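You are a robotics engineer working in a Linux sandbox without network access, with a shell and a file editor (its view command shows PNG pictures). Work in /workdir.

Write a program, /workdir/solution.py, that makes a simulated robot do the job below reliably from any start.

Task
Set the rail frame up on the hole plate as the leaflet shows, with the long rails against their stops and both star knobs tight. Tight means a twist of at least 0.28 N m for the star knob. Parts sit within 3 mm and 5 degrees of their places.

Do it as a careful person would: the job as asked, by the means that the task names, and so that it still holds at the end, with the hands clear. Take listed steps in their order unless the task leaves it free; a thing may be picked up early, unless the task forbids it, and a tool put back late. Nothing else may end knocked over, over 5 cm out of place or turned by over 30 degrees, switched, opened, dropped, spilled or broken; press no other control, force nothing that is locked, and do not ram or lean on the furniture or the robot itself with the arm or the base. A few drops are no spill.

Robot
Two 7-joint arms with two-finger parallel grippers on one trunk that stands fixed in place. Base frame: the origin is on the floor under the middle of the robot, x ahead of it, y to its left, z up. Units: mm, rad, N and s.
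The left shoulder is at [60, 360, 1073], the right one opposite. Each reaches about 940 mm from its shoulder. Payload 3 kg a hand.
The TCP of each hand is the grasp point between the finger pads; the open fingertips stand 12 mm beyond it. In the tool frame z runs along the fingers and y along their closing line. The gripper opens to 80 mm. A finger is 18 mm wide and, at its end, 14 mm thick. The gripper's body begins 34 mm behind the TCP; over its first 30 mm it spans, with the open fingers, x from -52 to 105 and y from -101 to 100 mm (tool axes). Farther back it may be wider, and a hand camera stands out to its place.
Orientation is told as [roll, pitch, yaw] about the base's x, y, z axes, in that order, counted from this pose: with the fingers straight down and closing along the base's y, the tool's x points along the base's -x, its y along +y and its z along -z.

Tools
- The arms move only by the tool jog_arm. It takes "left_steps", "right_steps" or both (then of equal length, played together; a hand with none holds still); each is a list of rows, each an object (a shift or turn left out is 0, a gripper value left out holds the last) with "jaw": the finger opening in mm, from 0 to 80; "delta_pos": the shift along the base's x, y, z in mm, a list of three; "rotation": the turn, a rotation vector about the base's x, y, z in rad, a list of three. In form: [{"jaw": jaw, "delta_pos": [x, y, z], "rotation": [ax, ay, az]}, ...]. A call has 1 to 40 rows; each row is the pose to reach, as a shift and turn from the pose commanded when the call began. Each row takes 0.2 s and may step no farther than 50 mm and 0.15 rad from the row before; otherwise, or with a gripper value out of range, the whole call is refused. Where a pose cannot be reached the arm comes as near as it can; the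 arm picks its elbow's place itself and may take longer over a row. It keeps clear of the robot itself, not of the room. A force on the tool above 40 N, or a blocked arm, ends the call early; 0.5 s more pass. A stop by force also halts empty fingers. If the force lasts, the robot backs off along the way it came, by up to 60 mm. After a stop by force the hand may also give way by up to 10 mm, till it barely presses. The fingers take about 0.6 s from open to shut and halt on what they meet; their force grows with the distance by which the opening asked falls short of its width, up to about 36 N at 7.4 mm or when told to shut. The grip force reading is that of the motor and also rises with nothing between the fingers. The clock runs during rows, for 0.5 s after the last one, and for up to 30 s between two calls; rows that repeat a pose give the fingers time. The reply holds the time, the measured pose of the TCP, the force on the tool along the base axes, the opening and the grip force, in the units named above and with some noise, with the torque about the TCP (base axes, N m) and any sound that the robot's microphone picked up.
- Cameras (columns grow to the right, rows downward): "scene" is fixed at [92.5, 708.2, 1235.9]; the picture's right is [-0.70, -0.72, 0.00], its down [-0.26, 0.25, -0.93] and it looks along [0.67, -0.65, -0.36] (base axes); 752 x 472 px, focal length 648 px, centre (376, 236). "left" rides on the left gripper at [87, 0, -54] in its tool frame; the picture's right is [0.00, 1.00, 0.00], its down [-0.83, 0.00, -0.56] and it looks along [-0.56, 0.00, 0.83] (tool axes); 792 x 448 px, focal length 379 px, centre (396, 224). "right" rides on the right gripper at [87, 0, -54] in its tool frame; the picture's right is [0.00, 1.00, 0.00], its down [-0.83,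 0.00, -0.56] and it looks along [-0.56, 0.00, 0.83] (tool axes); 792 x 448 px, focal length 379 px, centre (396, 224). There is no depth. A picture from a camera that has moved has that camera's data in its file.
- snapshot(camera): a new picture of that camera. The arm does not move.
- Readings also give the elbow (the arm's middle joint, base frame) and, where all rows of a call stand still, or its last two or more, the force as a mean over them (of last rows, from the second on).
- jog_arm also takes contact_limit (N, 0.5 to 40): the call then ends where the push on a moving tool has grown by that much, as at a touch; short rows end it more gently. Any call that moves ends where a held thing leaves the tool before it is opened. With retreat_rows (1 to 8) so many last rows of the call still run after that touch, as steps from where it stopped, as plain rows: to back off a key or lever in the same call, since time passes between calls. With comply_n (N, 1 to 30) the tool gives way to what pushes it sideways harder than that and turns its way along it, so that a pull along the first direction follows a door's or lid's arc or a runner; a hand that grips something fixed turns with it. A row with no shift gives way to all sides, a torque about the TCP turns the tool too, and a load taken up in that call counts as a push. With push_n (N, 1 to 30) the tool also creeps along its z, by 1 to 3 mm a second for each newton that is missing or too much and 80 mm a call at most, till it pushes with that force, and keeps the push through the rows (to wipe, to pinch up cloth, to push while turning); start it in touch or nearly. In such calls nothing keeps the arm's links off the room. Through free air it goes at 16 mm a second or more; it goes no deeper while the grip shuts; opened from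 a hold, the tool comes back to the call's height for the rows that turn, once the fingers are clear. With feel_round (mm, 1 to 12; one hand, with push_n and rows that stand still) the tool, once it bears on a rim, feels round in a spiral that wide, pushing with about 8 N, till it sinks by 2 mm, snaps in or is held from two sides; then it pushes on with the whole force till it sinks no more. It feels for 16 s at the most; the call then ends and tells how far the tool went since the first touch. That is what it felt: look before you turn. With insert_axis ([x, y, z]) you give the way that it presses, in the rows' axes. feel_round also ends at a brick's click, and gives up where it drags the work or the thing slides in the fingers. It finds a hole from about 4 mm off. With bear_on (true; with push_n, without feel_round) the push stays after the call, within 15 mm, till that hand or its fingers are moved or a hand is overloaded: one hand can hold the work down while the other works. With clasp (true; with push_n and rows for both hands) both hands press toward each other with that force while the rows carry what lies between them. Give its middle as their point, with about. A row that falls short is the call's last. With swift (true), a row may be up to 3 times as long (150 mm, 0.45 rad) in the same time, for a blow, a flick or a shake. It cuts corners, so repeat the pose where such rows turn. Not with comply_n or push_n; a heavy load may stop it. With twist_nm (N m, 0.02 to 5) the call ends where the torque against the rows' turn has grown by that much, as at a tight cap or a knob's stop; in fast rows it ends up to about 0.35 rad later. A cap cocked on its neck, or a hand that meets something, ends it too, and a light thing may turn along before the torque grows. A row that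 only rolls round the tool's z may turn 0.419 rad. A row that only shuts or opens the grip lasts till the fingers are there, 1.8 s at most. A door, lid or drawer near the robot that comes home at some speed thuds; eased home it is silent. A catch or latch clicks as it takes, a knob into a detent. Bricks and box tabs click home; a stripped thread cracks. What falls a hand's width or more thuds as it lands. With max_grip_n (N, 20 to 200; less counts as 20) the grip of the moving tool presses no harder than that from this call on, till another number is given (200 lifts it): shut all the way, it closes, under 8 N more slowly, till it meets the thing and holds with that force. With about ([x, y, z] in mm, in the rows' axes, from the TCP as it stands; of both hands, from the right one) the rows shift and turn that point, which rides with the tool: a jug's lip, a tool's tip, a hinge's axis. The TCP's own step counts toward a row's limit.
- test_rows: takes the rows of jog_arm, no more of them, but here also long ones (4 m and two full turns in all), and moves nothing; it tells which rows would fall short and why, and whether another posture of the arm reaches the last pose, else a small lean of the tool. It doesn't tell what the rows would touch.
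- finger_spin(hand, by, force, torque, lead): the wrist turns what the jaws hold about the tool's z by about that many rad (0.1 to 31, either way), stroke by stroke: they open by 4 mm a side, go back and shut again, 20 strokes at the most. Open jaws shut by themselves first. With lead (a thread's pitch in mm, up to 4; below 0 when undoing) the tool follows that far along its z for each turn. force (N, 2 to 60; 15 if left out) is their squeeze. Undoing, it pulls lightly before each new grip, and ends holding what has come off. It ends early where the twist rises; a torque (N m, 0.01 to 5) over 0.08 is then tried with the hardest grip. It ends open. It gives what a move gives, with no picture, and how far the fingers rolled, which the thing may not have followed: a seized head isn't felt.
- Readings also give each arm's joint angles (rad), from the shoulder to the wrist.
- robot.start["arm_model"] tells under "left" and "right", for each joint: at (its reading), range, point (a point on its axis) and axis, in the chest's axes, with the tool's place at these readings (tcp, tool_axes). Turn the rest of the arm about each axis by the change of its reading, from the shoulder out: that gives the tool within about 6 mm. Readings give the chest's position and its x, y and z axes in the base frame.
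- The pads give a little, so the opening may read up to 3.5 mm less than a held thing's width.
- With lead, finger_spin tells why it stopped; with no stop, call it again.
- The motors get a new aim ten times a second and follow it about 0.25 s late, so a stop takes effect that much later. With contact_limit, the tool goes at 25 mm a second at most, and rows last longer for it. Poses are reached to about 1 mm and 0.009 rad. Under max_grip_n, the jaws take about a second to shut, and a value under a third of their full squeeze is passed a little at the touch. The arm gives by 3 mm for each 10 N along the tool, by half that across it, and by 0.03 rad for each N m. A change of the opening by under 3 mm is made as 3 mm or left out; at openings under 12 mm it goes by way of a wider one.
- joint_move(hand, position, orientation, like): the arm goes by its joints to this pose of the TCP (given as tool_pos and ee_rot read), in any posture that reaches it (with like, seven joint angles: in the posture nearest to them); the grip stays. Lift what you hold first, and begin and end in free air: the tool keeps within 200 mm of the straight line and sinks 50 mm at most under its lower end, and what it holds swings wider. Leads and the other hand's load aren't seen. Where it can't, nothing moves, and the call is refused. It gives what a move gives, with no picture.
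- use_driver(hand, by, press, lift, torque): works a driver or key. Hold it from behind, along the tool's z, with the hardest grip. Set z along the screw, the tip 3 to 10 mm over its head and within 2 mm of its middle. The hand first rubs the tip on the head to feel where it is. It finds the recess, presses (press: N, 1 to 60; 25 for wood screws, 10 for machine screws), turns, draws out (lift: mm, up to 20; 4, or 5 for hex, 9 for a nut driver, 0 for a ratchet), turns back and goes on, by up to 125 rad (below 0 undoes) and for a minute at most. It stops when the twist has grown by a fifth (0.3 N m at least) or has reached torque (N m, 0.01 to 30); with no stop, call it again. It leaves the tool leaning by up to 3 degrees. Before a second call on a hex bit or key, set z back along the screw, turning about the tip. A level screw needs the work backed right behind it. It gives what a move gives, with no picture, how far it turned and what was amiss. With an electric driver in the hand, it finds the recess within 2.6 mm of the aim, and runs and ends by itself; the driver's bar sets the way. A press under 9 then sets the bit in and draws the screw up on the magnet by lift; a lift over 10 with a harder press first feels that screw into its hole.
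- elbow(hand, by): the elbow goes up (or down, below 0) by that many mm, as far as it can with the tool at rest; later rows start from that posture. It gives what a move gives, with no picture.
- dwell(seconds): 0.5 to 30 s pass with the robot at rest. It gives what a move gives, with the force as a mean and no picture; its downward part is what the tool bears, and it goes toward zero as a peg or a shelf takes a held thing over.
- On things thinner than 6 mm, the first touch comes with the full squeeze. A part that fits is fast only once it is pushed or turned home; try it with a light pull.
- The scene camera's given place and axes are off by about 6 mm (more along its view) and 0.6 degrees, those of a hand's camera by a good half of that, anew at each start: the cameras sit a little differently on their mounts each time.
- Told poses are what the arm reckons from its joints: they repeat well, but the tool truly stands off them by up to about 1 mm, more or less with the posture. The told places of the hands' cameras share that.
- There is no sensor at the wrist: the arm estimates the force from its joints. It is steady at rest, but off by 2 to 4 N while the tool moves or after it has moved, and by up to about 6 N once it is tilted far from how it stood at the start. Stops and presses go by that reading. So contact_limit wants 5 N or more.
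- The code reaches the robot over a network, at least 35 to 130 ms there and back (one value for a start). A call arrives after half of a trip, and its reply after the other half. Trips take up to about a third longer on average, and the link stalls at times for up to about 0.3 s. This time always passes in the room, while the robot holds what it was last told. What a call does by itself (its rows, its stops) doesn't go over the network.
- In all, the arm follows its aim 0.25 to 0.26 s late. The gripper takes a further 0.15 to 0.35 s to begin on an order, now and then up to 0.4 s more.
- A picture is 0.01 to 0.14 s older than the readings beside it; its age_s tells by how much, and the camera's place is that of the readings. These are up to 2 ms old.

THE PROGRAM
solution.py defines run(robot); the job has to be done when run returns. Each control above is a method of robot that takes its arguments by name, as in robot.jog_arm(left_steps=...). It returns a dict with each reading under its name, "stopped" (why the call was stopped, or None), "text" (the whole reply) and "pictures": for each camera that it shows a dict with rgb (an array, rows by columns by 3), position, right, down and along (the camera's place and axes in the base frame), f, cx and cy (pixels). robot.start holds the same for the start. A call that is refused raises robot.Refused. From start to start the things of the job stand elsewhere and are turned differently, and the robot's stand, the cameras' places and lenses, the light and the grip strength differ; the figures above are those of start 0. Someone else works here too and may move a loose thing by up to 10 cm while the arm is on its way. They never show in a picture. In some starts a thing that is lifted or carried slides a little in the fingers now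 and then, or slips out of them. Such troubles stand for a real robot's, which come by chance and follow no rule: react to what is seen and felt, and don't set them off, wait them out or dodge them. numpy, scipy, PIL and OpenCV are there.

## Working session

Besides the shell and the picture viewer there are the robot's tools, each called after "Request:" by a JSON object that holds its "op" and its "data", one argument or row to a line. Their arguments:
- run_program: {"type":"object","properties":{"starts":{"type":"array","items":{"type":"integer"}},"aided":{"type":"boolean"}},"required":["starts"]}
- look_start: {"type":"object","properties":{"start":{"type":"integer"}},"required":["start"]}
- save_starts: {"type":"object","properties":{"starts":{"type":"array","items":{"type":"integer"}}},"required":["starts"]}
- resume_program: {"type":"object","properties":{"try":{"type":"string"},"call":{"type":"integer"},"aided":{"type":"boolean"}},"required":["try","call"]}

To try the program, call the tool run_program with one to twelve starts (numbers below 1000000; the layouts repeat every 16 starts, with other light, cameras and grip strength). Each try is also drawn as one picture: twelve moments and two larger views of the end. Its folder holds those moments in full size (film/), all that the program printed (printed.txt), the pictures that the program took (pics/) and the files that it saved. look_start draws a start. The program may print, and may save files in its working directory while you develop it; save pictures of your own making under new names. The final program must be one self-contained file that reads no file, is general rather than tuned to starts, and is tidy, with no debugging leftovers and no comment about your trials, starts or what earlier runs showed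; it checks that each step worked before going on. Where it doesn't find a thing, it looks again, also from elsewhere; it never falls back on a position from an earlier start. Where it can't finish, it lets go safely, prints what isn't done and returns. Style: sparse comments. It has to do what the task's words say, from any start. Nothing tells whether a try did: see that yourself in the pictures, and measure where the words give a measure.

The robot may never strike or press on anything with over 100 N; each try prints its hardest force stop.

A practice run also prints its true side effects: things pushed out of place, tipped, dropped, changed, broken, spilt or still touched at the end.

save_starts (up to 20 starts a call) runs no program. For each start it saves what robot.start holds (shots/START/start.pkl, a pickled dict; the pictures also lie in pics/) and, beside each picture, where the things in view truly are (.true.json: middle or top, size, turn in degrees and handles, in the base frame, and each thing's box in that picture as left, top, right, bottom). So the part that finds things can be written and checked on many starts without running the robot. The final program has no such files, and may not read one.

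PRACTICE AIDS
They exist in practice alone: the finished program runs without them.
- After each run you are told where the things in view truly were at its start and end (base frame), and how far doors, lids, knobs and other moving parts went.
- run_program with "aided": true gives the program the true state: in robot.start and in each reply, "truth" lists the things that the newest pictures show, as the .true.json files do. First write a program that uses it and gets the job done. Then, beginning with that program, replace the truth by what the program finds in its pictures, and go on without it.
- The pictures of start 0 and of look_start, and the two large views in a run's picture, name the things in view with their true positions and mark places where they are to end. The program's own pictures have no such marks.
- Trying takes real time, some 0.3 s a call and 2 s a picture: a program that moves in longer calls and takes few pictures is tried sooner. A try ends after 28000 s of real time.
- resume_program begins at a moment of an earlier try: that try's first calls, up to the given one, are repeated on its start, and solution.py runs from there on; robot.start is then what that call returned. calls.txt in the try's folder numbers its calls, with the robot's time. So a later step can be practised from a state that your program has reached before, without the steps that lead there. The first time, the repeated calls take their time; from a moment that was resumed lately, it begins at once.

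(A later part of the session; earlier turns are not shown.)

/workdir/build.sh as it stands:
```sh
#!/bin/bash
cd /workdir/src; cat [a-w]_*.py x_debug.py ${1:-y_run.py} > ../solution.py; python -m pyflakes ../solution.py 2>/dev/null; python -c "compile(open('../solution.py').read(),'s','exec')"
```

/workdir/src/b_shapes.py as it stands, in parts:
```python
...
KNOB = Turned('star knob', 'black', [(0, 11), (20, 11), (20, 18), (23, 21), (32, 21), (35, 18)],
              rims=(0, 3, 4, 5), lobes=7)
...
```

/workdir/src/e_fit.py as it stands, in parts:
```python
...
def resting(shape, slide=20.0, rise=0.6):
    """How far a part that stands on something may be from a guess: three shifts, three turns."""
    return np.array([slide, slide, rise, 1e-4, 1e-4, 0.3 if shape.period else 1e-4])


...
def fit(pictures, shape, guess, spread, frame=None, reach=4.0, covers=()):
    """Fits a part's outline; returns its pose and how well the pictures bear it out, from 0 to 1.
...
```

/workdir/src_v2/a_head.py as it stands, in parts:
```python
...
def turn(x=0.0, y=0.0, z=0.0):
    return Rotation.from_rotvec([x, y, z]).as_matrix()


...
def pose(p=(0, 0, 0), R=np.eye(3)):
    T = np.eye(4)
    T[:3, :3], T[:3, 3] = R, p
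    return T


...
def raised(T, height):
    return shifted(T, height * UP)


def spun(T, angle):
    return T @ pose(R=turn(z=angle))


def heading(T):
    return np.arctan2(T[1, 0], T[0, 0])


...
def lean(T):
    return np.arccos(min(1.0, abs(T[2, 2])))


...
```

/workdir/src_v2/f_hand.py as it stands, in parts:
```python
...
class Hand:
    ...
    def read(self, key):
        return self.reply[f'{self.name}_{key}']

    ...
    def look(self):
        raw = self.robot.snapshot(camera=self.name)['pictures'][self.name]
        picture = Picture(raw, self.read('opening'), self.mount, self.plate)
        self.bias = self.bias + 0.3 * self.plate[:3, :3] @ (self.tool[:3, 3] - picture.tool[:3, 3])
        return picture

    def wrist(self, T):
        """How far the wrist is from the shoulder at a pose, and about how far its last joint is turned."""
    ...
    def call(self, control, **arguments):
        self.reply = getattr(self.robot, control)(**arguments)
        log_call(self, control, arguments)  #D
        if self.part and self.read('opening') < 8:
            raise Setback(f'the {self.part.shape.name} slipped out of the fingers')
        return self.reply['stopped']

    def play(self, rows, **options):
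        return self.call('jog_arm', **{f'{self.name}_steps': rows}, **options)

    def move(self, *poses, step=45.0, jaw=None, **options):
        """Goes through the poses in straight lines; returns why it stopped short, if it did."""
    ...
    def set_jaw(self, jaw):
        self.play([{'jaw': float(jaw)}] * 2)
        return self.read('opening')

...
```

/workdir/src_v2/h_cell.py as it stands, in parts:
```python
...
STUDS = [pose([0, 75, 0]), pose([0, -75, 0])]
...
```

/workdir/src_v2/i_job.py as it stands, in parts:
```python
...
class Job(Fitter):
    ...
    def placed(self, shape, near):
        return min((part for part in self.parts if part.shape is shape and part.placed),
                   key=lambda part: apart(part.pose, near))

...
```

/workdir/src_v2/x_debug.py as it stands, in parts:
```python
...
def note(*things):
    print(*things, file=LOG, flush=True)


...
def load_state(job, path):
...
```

View /workdir/tmp/a.png

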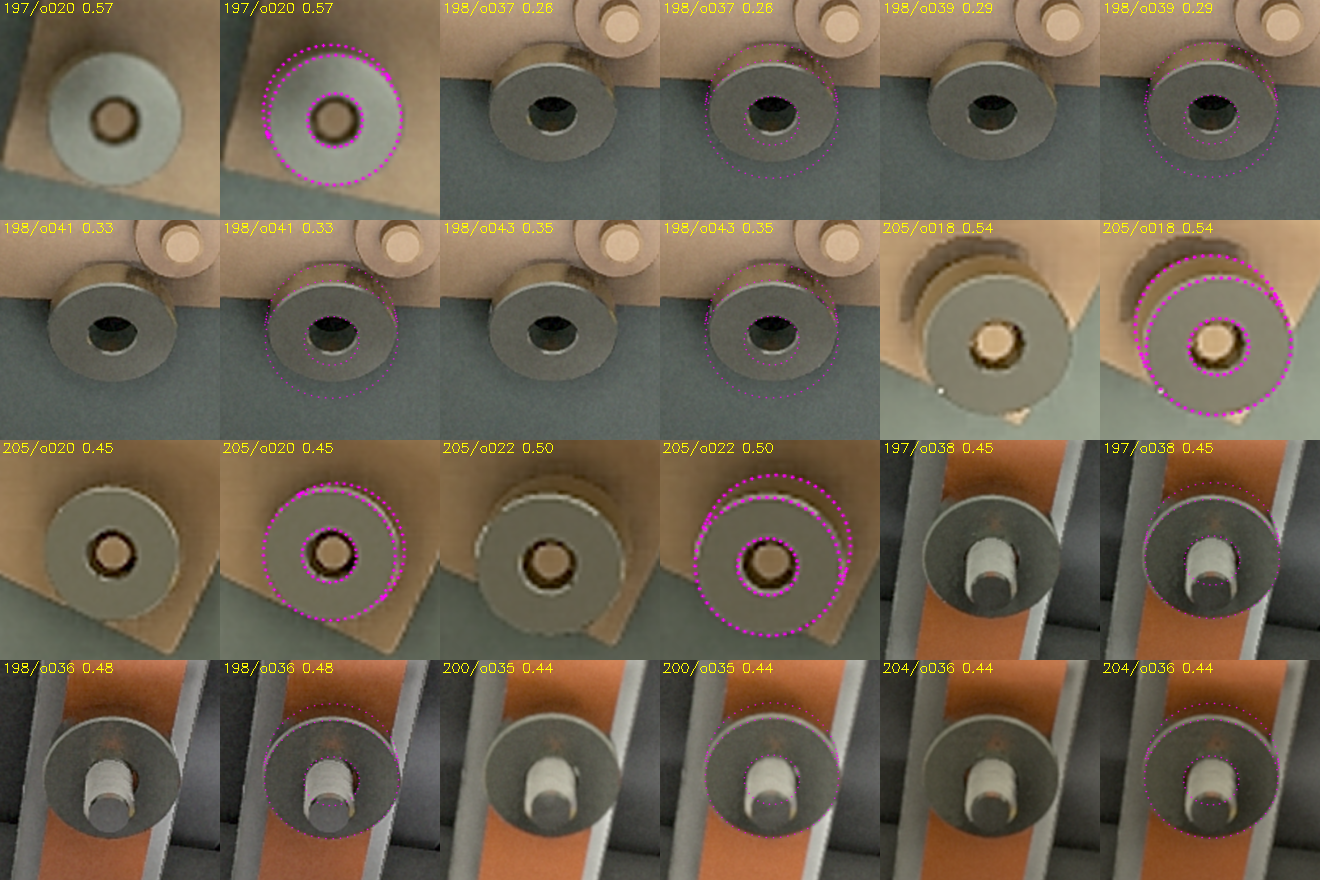

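```bash
cd /workdir && grep -n '^STATE\|^STEP' runs/013_start200/log.txt | sed -n '32,42p'; sed -n '392,397p' runs/013_start200/calls.txt; cat src/y_r3.py; cat > src/y_r4.py <<'E'


def run(robot):
    job = Job(robot)
    load_state(job, '/workdir/runs/013_start200/state_18.pkl')
    hand = job.left
    def show(tag):
        note('   ', tag, 'J', np.array(hand.read('joint angles')), 'M', np.array(hand.read('moment')), 'roll %.2f' % hand.wrist(hand.tool)[1], 'lean %.3f' % lean(hand.tool))
    show('start')
    start = hand.tool
    rolled = 0
    for k in range(6):
        stopped = hand.call('finger_spin', hand=hand.name, by=14, force=20, lead=1.5)
        show('spun')
        if k == 0: note({a: b for a, b in hand.reply.items() if a not in ('truth', 'pictures', 'text') and not a.startswith('right')})
        p = hand.look()
        part = job.placed(KNOB, STUDS[0])
        best = max((fit([p], KNOB, spun(raised(STUDS[0], z), a), resting(KNOB, 1.0, 3)) for z in (50, 53, 56, 59) for a in np.arange(4) * KNOB.period / 4), key=lambda o: o[1])
        note('   knob at', best[0][:3, 3], round(heading(best[0]), 2), round(best[1], 2))
        hand.move(pose([*start[:2, 3], best[0][2, 3] + 29], start[:3, :3]))
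        show('back')
        if stopped:
            break
    for k in range(3):
        hand.play([{'jaw': 0}] * 2, max_grip_n=200)
        show('shut')
        for n in range(4):
            stopped = hand.play([{'rotation': [0, 0, -0.02 * i]} for i in range(1, 16)], twist_nm=0.5)
            show('turned')
            if stopped: break
        hand.call('dwell', seconds=0.5)
        show('dwell')
        hand.set_jaw(55)
        show('open')
        p = hand.look()
        best = max((fit([p], KNOB, spun(raised(STUDS[0], 50), a), resting(KNOB, 1.0, 3)) for a in np.arange(4) * KNOB.period / 4), key=lambda o: o[1])
        note('   knob at', best[0][:3, 3], round(heading(best[0]) % KNOB.period, 3), round(best[1], 2))
    r = robot.snapshot(camera='left')
    note([t for t in r['truth'] if 'knob' in str(t.get('name'))])
E
./build.sh y_r4.py
```

```text
417:STATE 15 584.3
418:STEP left washer 583 494
440:STATE 16 612.3
441:STEP right washer 611 494
473:STATE 17 648.4
474:STEP left star knob 647 494
492:STATE 18 684.8
493:STEP tightening the left knob 659 684
511:STATE 19 1009.9
512:STEP right star knob 659 1008
392 680.1 s snapshot
393 681.6 s jog_arm
394 683.7 s jog_arm
395 684.8 s dwell
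396 751.9 s finger_spin
397 818.6 s finger_spin


def run(robot):
    job = Job(robot)
    load_state(job,'/workdir/runs/010_start3/state_far.pkl')
    L,R=job.left,job.right
    p=job.loose(LONG_RAIL); p.pose=None; job.spot(L.look())
    for force,d in ((6,[-15,0,0]),(12,[0,30,0])):
        T=pose(apply(p.pose,[0,0,42]),aim(0,0))
        L.travel(raised(T,12),jaw=0)
        L.move(raised(T,2),step=5)
        L.move(T,step=1,contact_limit=5)
        L.play([{}]*4,push_n=force)
        L.move(shifted(L.tool,d),step=4,push_n=force)
        L.move(raised(L.tool,20))
        before=p.pose; p.pose=None; job.spot(job.overview(L,-200,170)); print(force,d,p.pose[:3,3]-before[:3,3],heading(p.pose)-heading(before))
    L.park()
    for x,y,yaw,tilt in ((120,-416,0.42,0.3),(120,-416,0.6,0.3),(120,-416,0.8,0.3),(50,-300,0.6,0.3),(-80,-280,0.7,0.3),(-80,-280,0.9,0.3)):
        T=pose([x,y,70],aim(yaw,tilt))
        try: R.travel(T)
        except Trouble as e: print(e)
        print(np.round(R.wrist(T),2),round(R.miss(T),1),np.round(1000*rotvec(T[:3,:3]@R.tool[:3,:3].T)),R.read('joint angles'),R.reply['clock'])
```

Request:
{"op": "resume_program", "data": {
  "try": "013_start200",
  "call": 395,
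  "aided": true
}}

```text
start 200: the program ran to its end; ended at 904 s after 25 calls; force stops 1, the hardest at 40 N; side effects: none; picture: runs/014_start200/film.png
truly, at the start (base frame, mm): stop pin middle [659.0, 309.0, 775.0], turned -90.0 degrees; stop pin middle [659.0, 259.0, 775.0], turned -90.0 degrees; stop pin middle [709.0, 308.0, 775.0], turned -90.0 degrees; stop pin middle [709.0, 258.0, 775.0], turned -90.0 degrees; stop pin middle [759.0, 308.0, 775.0], turned -90.0 degrees; stop pin middle [759.0, 258.0, 775.0], turned -90.0 degrees; earth post middle [809.0, 258.0, 778.0], turned -90.0 degrees; long frame rail middle [584.0, 198.0, 755.0], turned -93.0 degrees; short frame rail middle [698.0, -276.0, 755.0], turned 3.0 degrees; clamp bar middle [878.0, -386.0, 756.0], turned 24.0 degrees; thrust washer middle [755.0, -440.0, 754.0], turned -66.0 degrees; long frame rail middle [583.0, -200.0, 755.0], turned -92.0 degrees; short frame rail middle [839.0, -292.0, 755.0], turned -11.0 degrees; clamp bar middle [900.0, -436.0, 756.0], turned 24.0 degrees; thrust washer middle [777.0, -490.0, 754.0], turned -66.0 degrees; star knob middle [706.0, 394.0, 757.0], turned -115.0 degrees
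truly, at the end (base frame, mm): stop pin middle [880.0, 105.0, 777.0], turned -101.0 degrees; stop pin middle [830.0, 155.0, 777.0], turned -100.0 degrees; stop pin middle [680.0, 105.0, 777.0], turned -101.0 degrees; stop pin middle [730.0, 155.0, 777.0], turned -102.0 degrees; long frame rail middle [712.0, -19.0, 783.0], turned -90.0 degrees; short frame rail middle [780.0, 55.0, 783.0], turned 0.0 degrees; clamp bar middle [780.0, 55.0, 804.0], turned 0.0 degrees; thrust washer middle [780.0, 55.0, 814.0], turned -36.0 degrees; long frame rail middle [848.0, -19.0, 783.0], turned 90.0 degrees; short frame rail middle [779.0, -95.0, 783.0], turned -1.0 degrees; clamp bar middle [780.0, -95.0, 804.0], turned 0.0 degrees; star knob middle [780.0, 55.0, 835.0], turned -171.0 degrees; pin block middle [734.0, 283.0, 753.0], turned -90.0 degrees; frame leaflet middle [1073.0, 26.0, 873.0], turned -81.0 degrees
```

```bash
cd /workdir && cut -c1-700 runs/014_start200/log.txt | sed 's/stops so far: 1, the hardest at 40 N//; s/  */ /g' | cut -c1-560
```

```text
 start J [ 0.19 1.06 0.37 1.01 -0.37 1.11 -2.82] M [0.18 0.04 0. ] roll 2.96 lean 0.012
 749.7 l fin 0 {'by': 14, 'force': 20, 'lead': 1.5} [ 0.38 75.02 85.34] F [-0.5, -0.3, -1.1] jaw 61.5 0.1 
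 TEXT | fingers rolled: 13.998 | strokes: 6
 spun J [ 0.29 1.03 0.19 1.04 -0.2 1.07 -1.19] M [ 0.2 -0.01 -0.02] roll 1.26 lean 0.022
{'stopped': None, 'clock': 749.7, 'left_tool_pos': [779.8, 54.6, 852.3], 'left_ee_rot': [0.021, 0.005, -1.668], 'left_wrist_force': [-0.5, -0.3, -1.1], 'left_mean force': [-0.45, -0.29, -0.99], 'left_moment': [0.2, -0.01, -0.02], 'left_opening': 61.5, 'left_grip_force': 0.1, 'left_joint angles': [0.29, 1.033, 0.192, 1.037, -0.201, 1.068, -1.185], 'left_elbow': [354.9, 255.0, 1164.8], 'chest position': [-0.0, -0.1, 1073.0], 'chest axes': [[1.0, 0.0, 0.0], [0.0, 1.0, 0.0], [0.0, 0.0, 1.0]], 'stops so far': '1, the hardest at 40 N', 'fingers rolled': 13.998
 knob at [ 0.52 74.77 55.9 ] 0.8 0.63
 753.8 l jog 16 [ 0.88 74.9 85.03] F [-0.6, 0.1, -1.1] jaw 61.5 0.1 
 back J [ 0.15 1.09 0.45 1.01 -0.45 1.12 -2.79] M [0.13 0.17 0.15] roll 2.96 lean 0.013
 819.5 l fin 0 {'by': 14, 'force': 20, 'lead': 1.5} [ 0.38 75. 81.53] F [-0.9, -0.6, -0.5] jaw 61.5 0.1 
 TEXT | fingers rolled: 13.998 | strokes: 6
 spun J [ 0.29 1.04 0.2 1.03 -0.22 1.07 -1.18] M [ 0.14 -0.18 -0.07] roll 1.27 lean 0.023
 knob at [ 0.42 74.62 52.61] 0.28 0.66
 823.5 l jog 16 [ 0.85 74.67 81.67] F [-0.7, 0.1, -0.3] jaw 61.5 0.0 
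 back J [ 0.15 1.1 0.46 1. -0.46 1.12 -2.79] M [ 0. -0.09 -0.04] roll 2.96 lean 0.008
 883.6 l fin 0 {'by': 14, 'force': 20, 'lead': 1.5} [ 0.55 75.67 79.07] F [0.0, -1.3, 0.1] jaw 62.2 0.0 it turns too hard, or the strokes slip, at about 0.50 N m 
 TEXT | fingers rolled: 10.175 | strokes: 6 | stopped: it turns too hard, or the strokes slip, at about 0.50 N m
 spun J [ 0.25 1.06 0.27 1.01 -0.26 1.09 -1.53] M [0.29 0.26 0.17] roll 1.64 lean 0.007
 knob at [ 0.46 74.81 50.23] -0.05 0.66
 887.1 l jog 13 [-0.1 74.8 80.07] F [-0.2, 1.0, -1.2] jaw 62.2 0.1 
 back J [ 0.14 1.09 0.46 1.01 -0.46 1.11 -2.79] M [-0.18 -0.03 0.18] roll 2.96 lean 0.014
 889.0 l jog 2 {'max_grip_n': 200} [-0. 75.1 80.17] F [3.6, -1.9, -1.4] jaw 40.3 35.9 
 shut J [ 0.15 1.09 0.46 1.01 -0.46 1.11 -2.79] M [-0.38 0.11 -0.01] roll 2.97 lean 0.012
 890.1 l jog 15 {'twist_nm': 0.5} [ 0.1 75.1 80.07] F [-2.3, 2.2, 1.9] jaw 40.3 35.6 stopped in row 3 (left hand): the torque grew by the amount asked; the commanded pose is now the measured one 
 TEXT left joints allow a turn about the tool's z of: [0.873, -5.236] | | stopped in row 3 (left hand): the torque grew by the amount asked; the commanded pose is now the measured one
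 turned J [ 0.15 1.1 0.46 1.01 -0.46 1.11 -2.81] M [ 0.23 -0.06 -0.21] roll 2.98 lean 0.013
 891.2 l dwe 0 {'seconds': 0.5} [ 0.1 75. 79.97] F [-0.7, 3.1, 1.9] jaw 40.1 35.9 
 TEXT 
 dwell J [ 0.15 1.1 0.46 1.01 -0.46 1.11 -2.8 ] M [-0.44 0.07 0.01] roll 2.98 lean 0.013
 892.8 l jog 2 [ 0.1 75.1 79.97] F [0.5, 0.6, -0.3] jaw 55.2 0.0 
 open J [ 0.15 1.1 0.46 1.01 -0.46 1.11 -2.8 ] M [-0.02 -0.05 -0.05] roll 2.98 lean 0.012
 knob at [-0.09 74.84 49.71] 0.844 0.69
 894.5 l jog 2 {'max_grip_n': 200} [ 0.14 75.08 79.67] F [-0.8, 1.3, 0.9] jaw 40.1 36.0 
 shut J [ 0.15 1.1 0.46 1.01 -0.46 1.11 -2.8 ] M [0.48 0.03 0.1 ] roll 2.98 lean 0.013
 895.8 l jog 15 {'twist_nm': 0.5} [ 0.14 74.98 79.57] F [1.9, 1.5, 0.2] jaw 40.1 36.3 stopped in row 4 (left hand): the torque grew by the amount asked; the commanded pose is now the measured one 
 TEXT left joints allow a turn about the tool's z of: [0.873, -5.236] | | stopped in row 4 (left hand): the torque grew by the amount asked; the commanded pose is now the measured one
 turned J [ 0.14 1.1 0.46 1.01 -0.46 1.12 -2.83] M [-0.84 0.04 -0.14] roll 3.00 lean 0.013
 896.9 l dwe 0 {'seconds': 0.5} [ 0.14 74.98 79.47] F [1.1, 2.3, -0.2] jaw 40.1 36.1 
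 TEXT 
 dwell J [ 0.14 1.1 0.46 1.01 -0.46 1.12 -2.82] M [-0.64 0.15 0.02] roll 3.00 lean 0.011
 898.2 l jog 2 [ 0.14 75.08 79.57] F [0.4, 0.4, 0.8] jaw 55.0 0.1 
 open J [ 0.15 1.1 0.46 1.01 -0.46 1.12 -2.81] M [ 0. 0.09 -0.09] roll 2.99 lean 0.010
 knob at [-0.06 74.71 50.15] 0.834 0.71
 900.3 l jog 2 {'max_grip_n': 200} [ 0.2 75.02 79.45] F [-2.1, 2.5, 1.5] jaw 40.1 36.6 
 shut J [ 0.15 1.1 0.46 1. -0.46 1.12 -2.81] M [ 0.14 -0.03 0.09] roll 2.99 lean 0.011
 901.4 l jog 15 {'twist_nm': 0.5} [ 0.2 75.02 79.35] F [1.4, -1.3, -1.7] jaw 40.1 35.8 stopped in row 3 (left hand): the torque grew by the amount asked; the commanded pose is now the measured one 
 TEXT left joints allow a turn about the tool's z of: [0.873, -5.236] | | stopped in row 3 (left hand): the torque grew by the amount asked; the commanded pose is now the measured one
 turned J [ 0.14 1.1 0.46 1. -0.46 1.12 -2.83] M [ 0.56 0.47 -0.46] roll 3.00 lean 0.011
 902.4 l dwe 0 {'seconds': 0.5} [ 0.3 74.72 79.15] F [3.4, 0.2, -1.2] jaw 40.1 36.0 
 TEXT 
 dwell J [ 0.15 1.1 0.46 1. -0.46 1.12 -2.83] M [-0.6 0.5 -0.04] roll 3.00 lean 0.011
 903.8 l jog 2 [ 0.3 74.82 79.15] F [0.9, 0.7, -1.7] jaw 55.0 0.0 
 open J [ 0.15 1.1 0.46 1. -0.46 1.12 -2.82] M [0.12 0.4 0. ] roll 2.99 lean 0.011
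 knob at [-0.07 74.79 50.14] 0.832 0.7
[{'name': 'star knob', 'centre': [780.0, 55.0, 835.0], 'size': [42.0, 41.0, 35.0], 'yaw': -171.0, 'tilt': 0, 'foot_top_z': [818.0, 853.0]}]
```

```bash
cd /workdir && tail -4 runs/014_start200/calls.txt; cat > src/y_r4.py <<'E'


def run(robot):
    job = Job(robot)
    load_state(job, '/workdir/runs/013_start200/state_18.pkl')
    hand = job.left
    def torque(n=6):
        v = [robot.dwell(seconds=0.5)['left_moment'][2] for _ in range(n)]
        return '%.2f +- %.2f' % (np.mean(v), np.std(v))
    def angle():
        p = hand.look()
        best = max((fit([p], KNOB, spun(raised(STUDS[0], 50), a), resting(KNOB, 1.0, 3)) for a in np.arange(4) * KNOB.period / 4), key=lambda o: o[1])
        return '%.3f z %.2f (%.2f)' % (heading(best[0]) % KNOB.period, best[0][2, 3], best[1])
    print('free', torque(), angle())
    hand.play([{'jaw': 0}] * 2, max_grip_n=200)
    print('shut', torque(), angle(), heading(hand.tool))
    for sign, n, step in ((1, 7, 0.04), (1, 1, 0.5), (-1, 1, 0.4), (-1, 16, 0.04)):
        for k in range(n):
            hand.play([{'rotation': [0, 0, sign * step * i / 5]} for i in (1, 2, 3, 4, 5, 5)])
            print(sign, '%.3f' % heading(hand.tool), torque(), angle(), hand.read('opening'), hand.reply['stopped'], hand.reply.get('sound'))
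    hand.set_jaw(55)
    print('free', torque(), angle())
E
./build.sh y_r4.py
```

```text
417 902.4 s dwell
418 903.8 s jog_arm
419 903.9 s snapshot
420 904.0 s snapshot
```

Request:
{"op": "resume_program", "data": {
  "try": "014_start200",
  "call": 418,
  "aided": true
}}

```text
start 200: the program ran to its end; ended at 1140 s after 223 calls; force stops 0; side effects: none; picture: runs/015_start200/film.png
truly, at the start (base frame, mm): stop pin middle [659.0, 309.0, 775.0], turned -90.0 degrees; stop pin middle [659.0, 259.0, 775.0], turned -90.0 degrees; stop pin middle [709.0, 308.0, 775.0], turned -90.0 degrees; stop pin middle [709.0, 258.0, 775.0], turned -90.0 degrees; stop pin middle [759.0, 308.0, 775.0], turned -90.0 degrees; stop pin middle [759.0, 258.0, 775.0], turned -90.0 degrees; earth post middle [809.0, 258.0, 778.0], turned -90.0 degrees; long frame rail middle [584.0, 198.0, 755.0], turned -93.0 degrees; short frame rail middle [698.0, -276.0, 755.0], turned 3.0 degrees; clamp bar middle [878.0, -386.0, 756.0], turned 24.0 degrees; thrust washer middle [755.0, -440.0, 754.0], turned -66.0 degrees; long frame rail middle [583.0, -200.0, 755.0], turned -92.0 degrees; short frame rail middle [839.0, -292.0, 755.0], turned -11.0 degrees; clamp bar middle [900.0, -436.0, 756.0], turned 24.0 degrees; thrust washer middle [777.0, -490.0, 754.0], turned -66.0 degrees; star knob middle [706.0, 394.0, 757.0], turned -115.0 degrees
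truly, at the end (base frame, mm): stop pin middle [880.0, 105.0, 777.0], turned -101.0 degrees; stop pin middle [830.0, 155.0, 777.0], turned -100.0 degrees; stop pin middle [730.0, 155.0, 777.0], turned -102.0 degrees; long frame rail middle [712.0, -19.0, 783.0], turned -90.0 degrees; short frame rail middle [780.0, 55.0, 783.0], turned 0.0 degrees; clamp bar middle [780.0, 55.0, 804.0], turned 0.0 degrees; thrust washer middle [780.0, 55.0, 814.0], turned -36.0 degrees; long frame rail middle [848.0, -19.0, 783.0], turned 90.0 degrees; short frame rail middle [779.0, -95.0, 783.0], turned -1.0 degrees; star knob middle [780.0, 55.0, 835.0], turned 180.0 degrees; pin block middle [734.0, 283.0, 753.0], turned -90.0 degrees; frame leaflet middle [1073.0, 26.0, 873.0], turned -81.0 degrees
free -0.00 +- 0.00 0.833 z 49.93 (0.71)
shut 0.11 +- 0.23 0.840 z 50.03 (0.68) -0.24935738191864512
1 -0.220 -0.07 +- 0.23 0.877 z 50.26 (0.67) 40.1 None None
1 -0.180 0.03 +- 0.22 0.019 z 50.16 (0.66) 40.1 None None
1 -0.136 0.11 +- 0.23 0.064 z 50.17 (0.67) 40.1 None None
1 -0.097 0.19 +- 0.19 0.107 z 50.30 (0.64) 40.1 None None
1 -0.059 -0.10 +- 0.15 0.150 z 50.33 (0.61) 40.1 None None
1 -0.012 -0.03 +- 0.07 0.196 z 50.35 (0.66) 40.1 None None
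1 0.025 -0.06 +- 0.14 0.234 z 50.26 (0.65) 40.1 None None
1 0.529 0.08 +- 0.01 0.738 z 50.34 (0.70) 40.1 None None
-1 0.133 0.04 +- 0.02 0.338 z 50.42 (0.64) 40.1 None None
-1 0.096 0.13 +- 0.05 0.299 z 50.29 (0.65) 40.1 None None
-1 0.054 0.26 +- 0.07 0.255 z 50.18 (0.66) 40.1 None None
-1 0.018 0.27 +- 0.05 0.222 z 50.42 (0.66) 40.1 None None
-1 -0.024 0.31 +- 0.19 0.183 z 50.59 (0.65) 40.1 None None
-1 -0.062 -0.03 +- 0.11 0.146 z 50.41 (0.64) 40.1 None None
-1 -0.104 0.06 +- 0.21 0.105 z 50.30 (0.65) 40.1 None None
-1 -0.141 0.20 +- 0.23 0.077 z 50.18 (0.66) 40.1 None None
-1 -0.183 0.28 +- 0.18 0.037 z 50.34 (0.66) 40.1 None None
-1 -0.220 0.37 +- 0.15 0.009 z 50.11 (0.66) 40.1 None None
-1 -0.260 0.40 +- 0.11 0.870 z 50.32 (0.66) 40.1 None None
-1 -0.298 0.19 +- 0.20 0.836 z 50.11 (0.68) 40.1 None None
-1 -0.337 0.34 +- 0.17 0.805 z 50.29 (0.66) 40.1 None None
-1 -0.377 0.22 +- 0.32 0.767 z 49.99 (0.66) 40.1 None None
-1 -0.415 0.24 +- 0.30 0.733 z 49.97 (0.64) 40.1 None None
-1 -0.455 0.39 +- 0.48 0.699 z 50.27 (0.62) 40.1 None None
-1 -0.492 0.19 +- 0.35 0.670 z 50.19 (0.65) 40.3 None None
free 0.18 +- 0.00 0.667 z 50.05 (0.67)
```

```bash
cd /workdir && tail -2 runs/015_start200/calls.txt; cat > src/y_r4.py <<'E'


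def run(robot):
    job = Job(robot)
    load_state(job, '/workdir/runs/013_start200/state_18.pkl')
    hand = job.left
    def torque(n=8):
        v = [robot.dwell(seconds=0.5)['left_moment'][2] for _ in range(n)]
        return '%.2f +- %.2f' % (np.mean(v), np.std(v))
    def angle():
        p = hand.look()
        best = max((fit([p], KNOB, spun(raised(STUDS[0], 50), a), resting(KNOB, 1.0, 3)) for a in np.arange(4) * KNOB.period / 4), key=lambda o: o[1])
        return '%.3f z %.2f (%.2f)' % (heading(best[0]) % KNOB.period, best[0][2, 3], best[1])
    T = hand.tool
    hand.move(pose(T[:3, 3], turn(z=2 * KNOB.period + 0.1) @ T[:3, :3]))
    print('free', torque(2), angle())
    T = hand.tool
    hand.move(pose(T[:3, 3], turn(z=-0.1) @ T[:3, :3]))
    print('free', torque(2), angle())
    hand.play([{'jaw': 0}] * 2, max_grip_n=200)
    print('shut', torque(), angle(), heading(hand.tool))
    for sign, n, step in ((-1, 22, 0.07),):
        for k in range(n):
            hand.play([{'rotation': [0, 0, sign * step * i / 5]} for i in (1, 2, 3, 4, 5, 5)])
            print(sign, '%.3f' % heading(hand.tool), torque(), angle(), hand.read('opening'), hand.reply['stopped'], hand.reply.get('sound'))
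    hand.set_jaw(55)
    print('free', torque(), angle())
E
./build.sh y_r4.py
```

```text
640 1139.6 s dwell
641 1139.7 s snapshot
```

Request:
{"op": "resume_program", "data": {
  "try": "015_start200",
  "call": 640,
  "aided": true
}}

```text
start 200: the program ran to its end; ended at 1405 s after 248 calls; force stops 0; side effects: none; picture: runs/016_start200/film.png
truly, at the start (base frame, mm): stop pin middle [659.0, 309.0, 775.0], turned -90.0 degrees; stop pin middle [659.0, 259.0, 775.0], turned -90.0 degrees; stop pin middle [709.0, 308.0, 775.0], turned -90.0 degrees; stop pin middle [709.0, 258.0, 775.0], turned -90.0 degrees; stop pin middle [759.0, 308.0, 775.0], turned -90.0 degrees; stop pin middle [759.0, 258.0, 775.0], turned -90.0 degrees; earth post middle [809.0, 258.0, 778.0], turned -90.0 degrees; long frame rail middle [584.0, 198.0, 755.0], turned -93.0 degrees; short frame rail middle [698.0, -276.0, 755.0], turned 3.0 degrees; clamp bar middle [878.0, -386.0, 756.0], turned 24.0 degrees; thrust washer middle [755.0, -440.0, 754.0], turned -66.0 degrees; long frame rail middle [583.0, -200.0, 755.0], turned -92.0 degrees; short frame rail middle [839.0, -292.0, 755.0], turned -11.0 degrees; clamp bar middle [900.0, -436.0, 756.0], turned 24.0 degrees; thrust washer middle [777.0, -490.0, 754.0], turned -66.0 degrees; star knob middle [706.0, 394.0, 757.0], turned -115.0 degrees
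truly, at the end (base frame, mm): stop pin middle [880.0, 105.0, 777.0], turned -101.0 degrees; stop pin middle [830.0, 155.0, 777.0], turned -100.0 degrees; stop pin middle [680.0, 105.0, 777.0], turned -101.0 degrees; stop pin middle [730.0, 155.0, 777.0], turned -102.0 degrees; long frame rail middle [712.0, -19.0, 783.0], turned -90.0 degrees; short frame rail middle [780.0, 55.0, 783.0], turned 0.0 degrees; clamp bar middle [780.0, 55.0, 804.0], turned 0.0 degrees; thrust washer middle [780.0, 55.0, 814.0], turned -37.0 degrees; long frame rail middle [848.0, -19.0, 783.0], turned 90.0 degrees; short frame rail middle [779.0, -95.0, 783.0], turned -1.0 degrees; clamp bar middle [780.0, -95.0, 804.0], turned 0.0 degrees; star knob middle [780.0, 55.0, 835.0], turned 171.0 degrees; pin block middle [734.0, 283.0, 753.0], turned -90.0 degrees; frame leaflet middle [1073.0, 26.0, 873.0], turned -81.0 degrees
free 0.10 +- 0.01 0.664 z 50.19 (0.65)
free 0.08 +- 0.00 0.669 z 49.94 (0.61)
shut 0.28 +- 0.09 0.673 z 50.25 (0.62) 1.2848279252609414
-1 1.243 0.45 +- 0.15 0.635 z 50.31 (0.62) 40.3 None None
-1 1.170 0.33 +- 0.16 0.622 z 50.35 (0.61) 40.5 None None
-1 1.096 0.21 +- 0.10 0.614 z 50.28 (0.66) 40.7 None None
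-1 1.020 0.04 +- 0.09 0.608 z 50.06 (0.64) 40.7 None None
-1 0.951 -0.01 +- 0.16 0.607 z 50.09 (0.65) 40.5 None None
-1 0.878 0.04 +- 0.15 0.610 z 50.30 (0.69) 40.1 None None
-1 0.819 0.25 +- 0.14 0.601 z 50.30 (0.72) 40.1 None None
-1 0.758 0.58 +- 0.12 0.586 z 50.37 (0.69) 40.3 None None
-1 0.676 0.31 +- 0.28 0.576 z 50.29 (0.63) 40.5 None None
-1 0.609 0.14 +- 0.20 0.571 z 50.15 (0.68) 40.7 None None
-1 0.537 0.01 +- 0.33 0.573 z 50.08 (0.69) 40.7 None None
-1 0.463 0.06 +- 0.14 0.571 z 50.30 (0.65) 40.5 None None
-1 0.387 -0.17 +- 0.14 0.570 z 50.48 (0.66) 40.1 None None
-1 0.326 0.21 +- 0.33 0.567 z 50.37 (0.62) 40.1 None None
-1 0.269 0.37 +- 0.29 0.550 z 49.97 (0.60) 40.3 None None
-1 0.189 0.37 +- 0.24 0.543 z 50.13 (0.63) 40.5 None None
-1 0.110 0.15 +- 0.21 0.533 z 50.08 (0.64) 40.7 None None
-1 0.042 -0.07 +- 0.11 0.529 z 50.25 (0.67) 40.7 None None
-1 -0.035 -0.04 +- 0.20 0.534 z 49.86 (0.62) 40.3 None None
-1 -0.099 -0.08 +- 0.28 0.533 z 50.26 (0.67) 40.1 None None
-1 -0.159 0.29 +- 0.47 0.526 z 50.17 (0.67) 40.1 None None
-1 -0.222 0.34 +- 0.36 0.508 z 50.04 (0.70) 40.3 None None
free 0.15 +- 0.01 0.512 z 50.11 (0.68)
```

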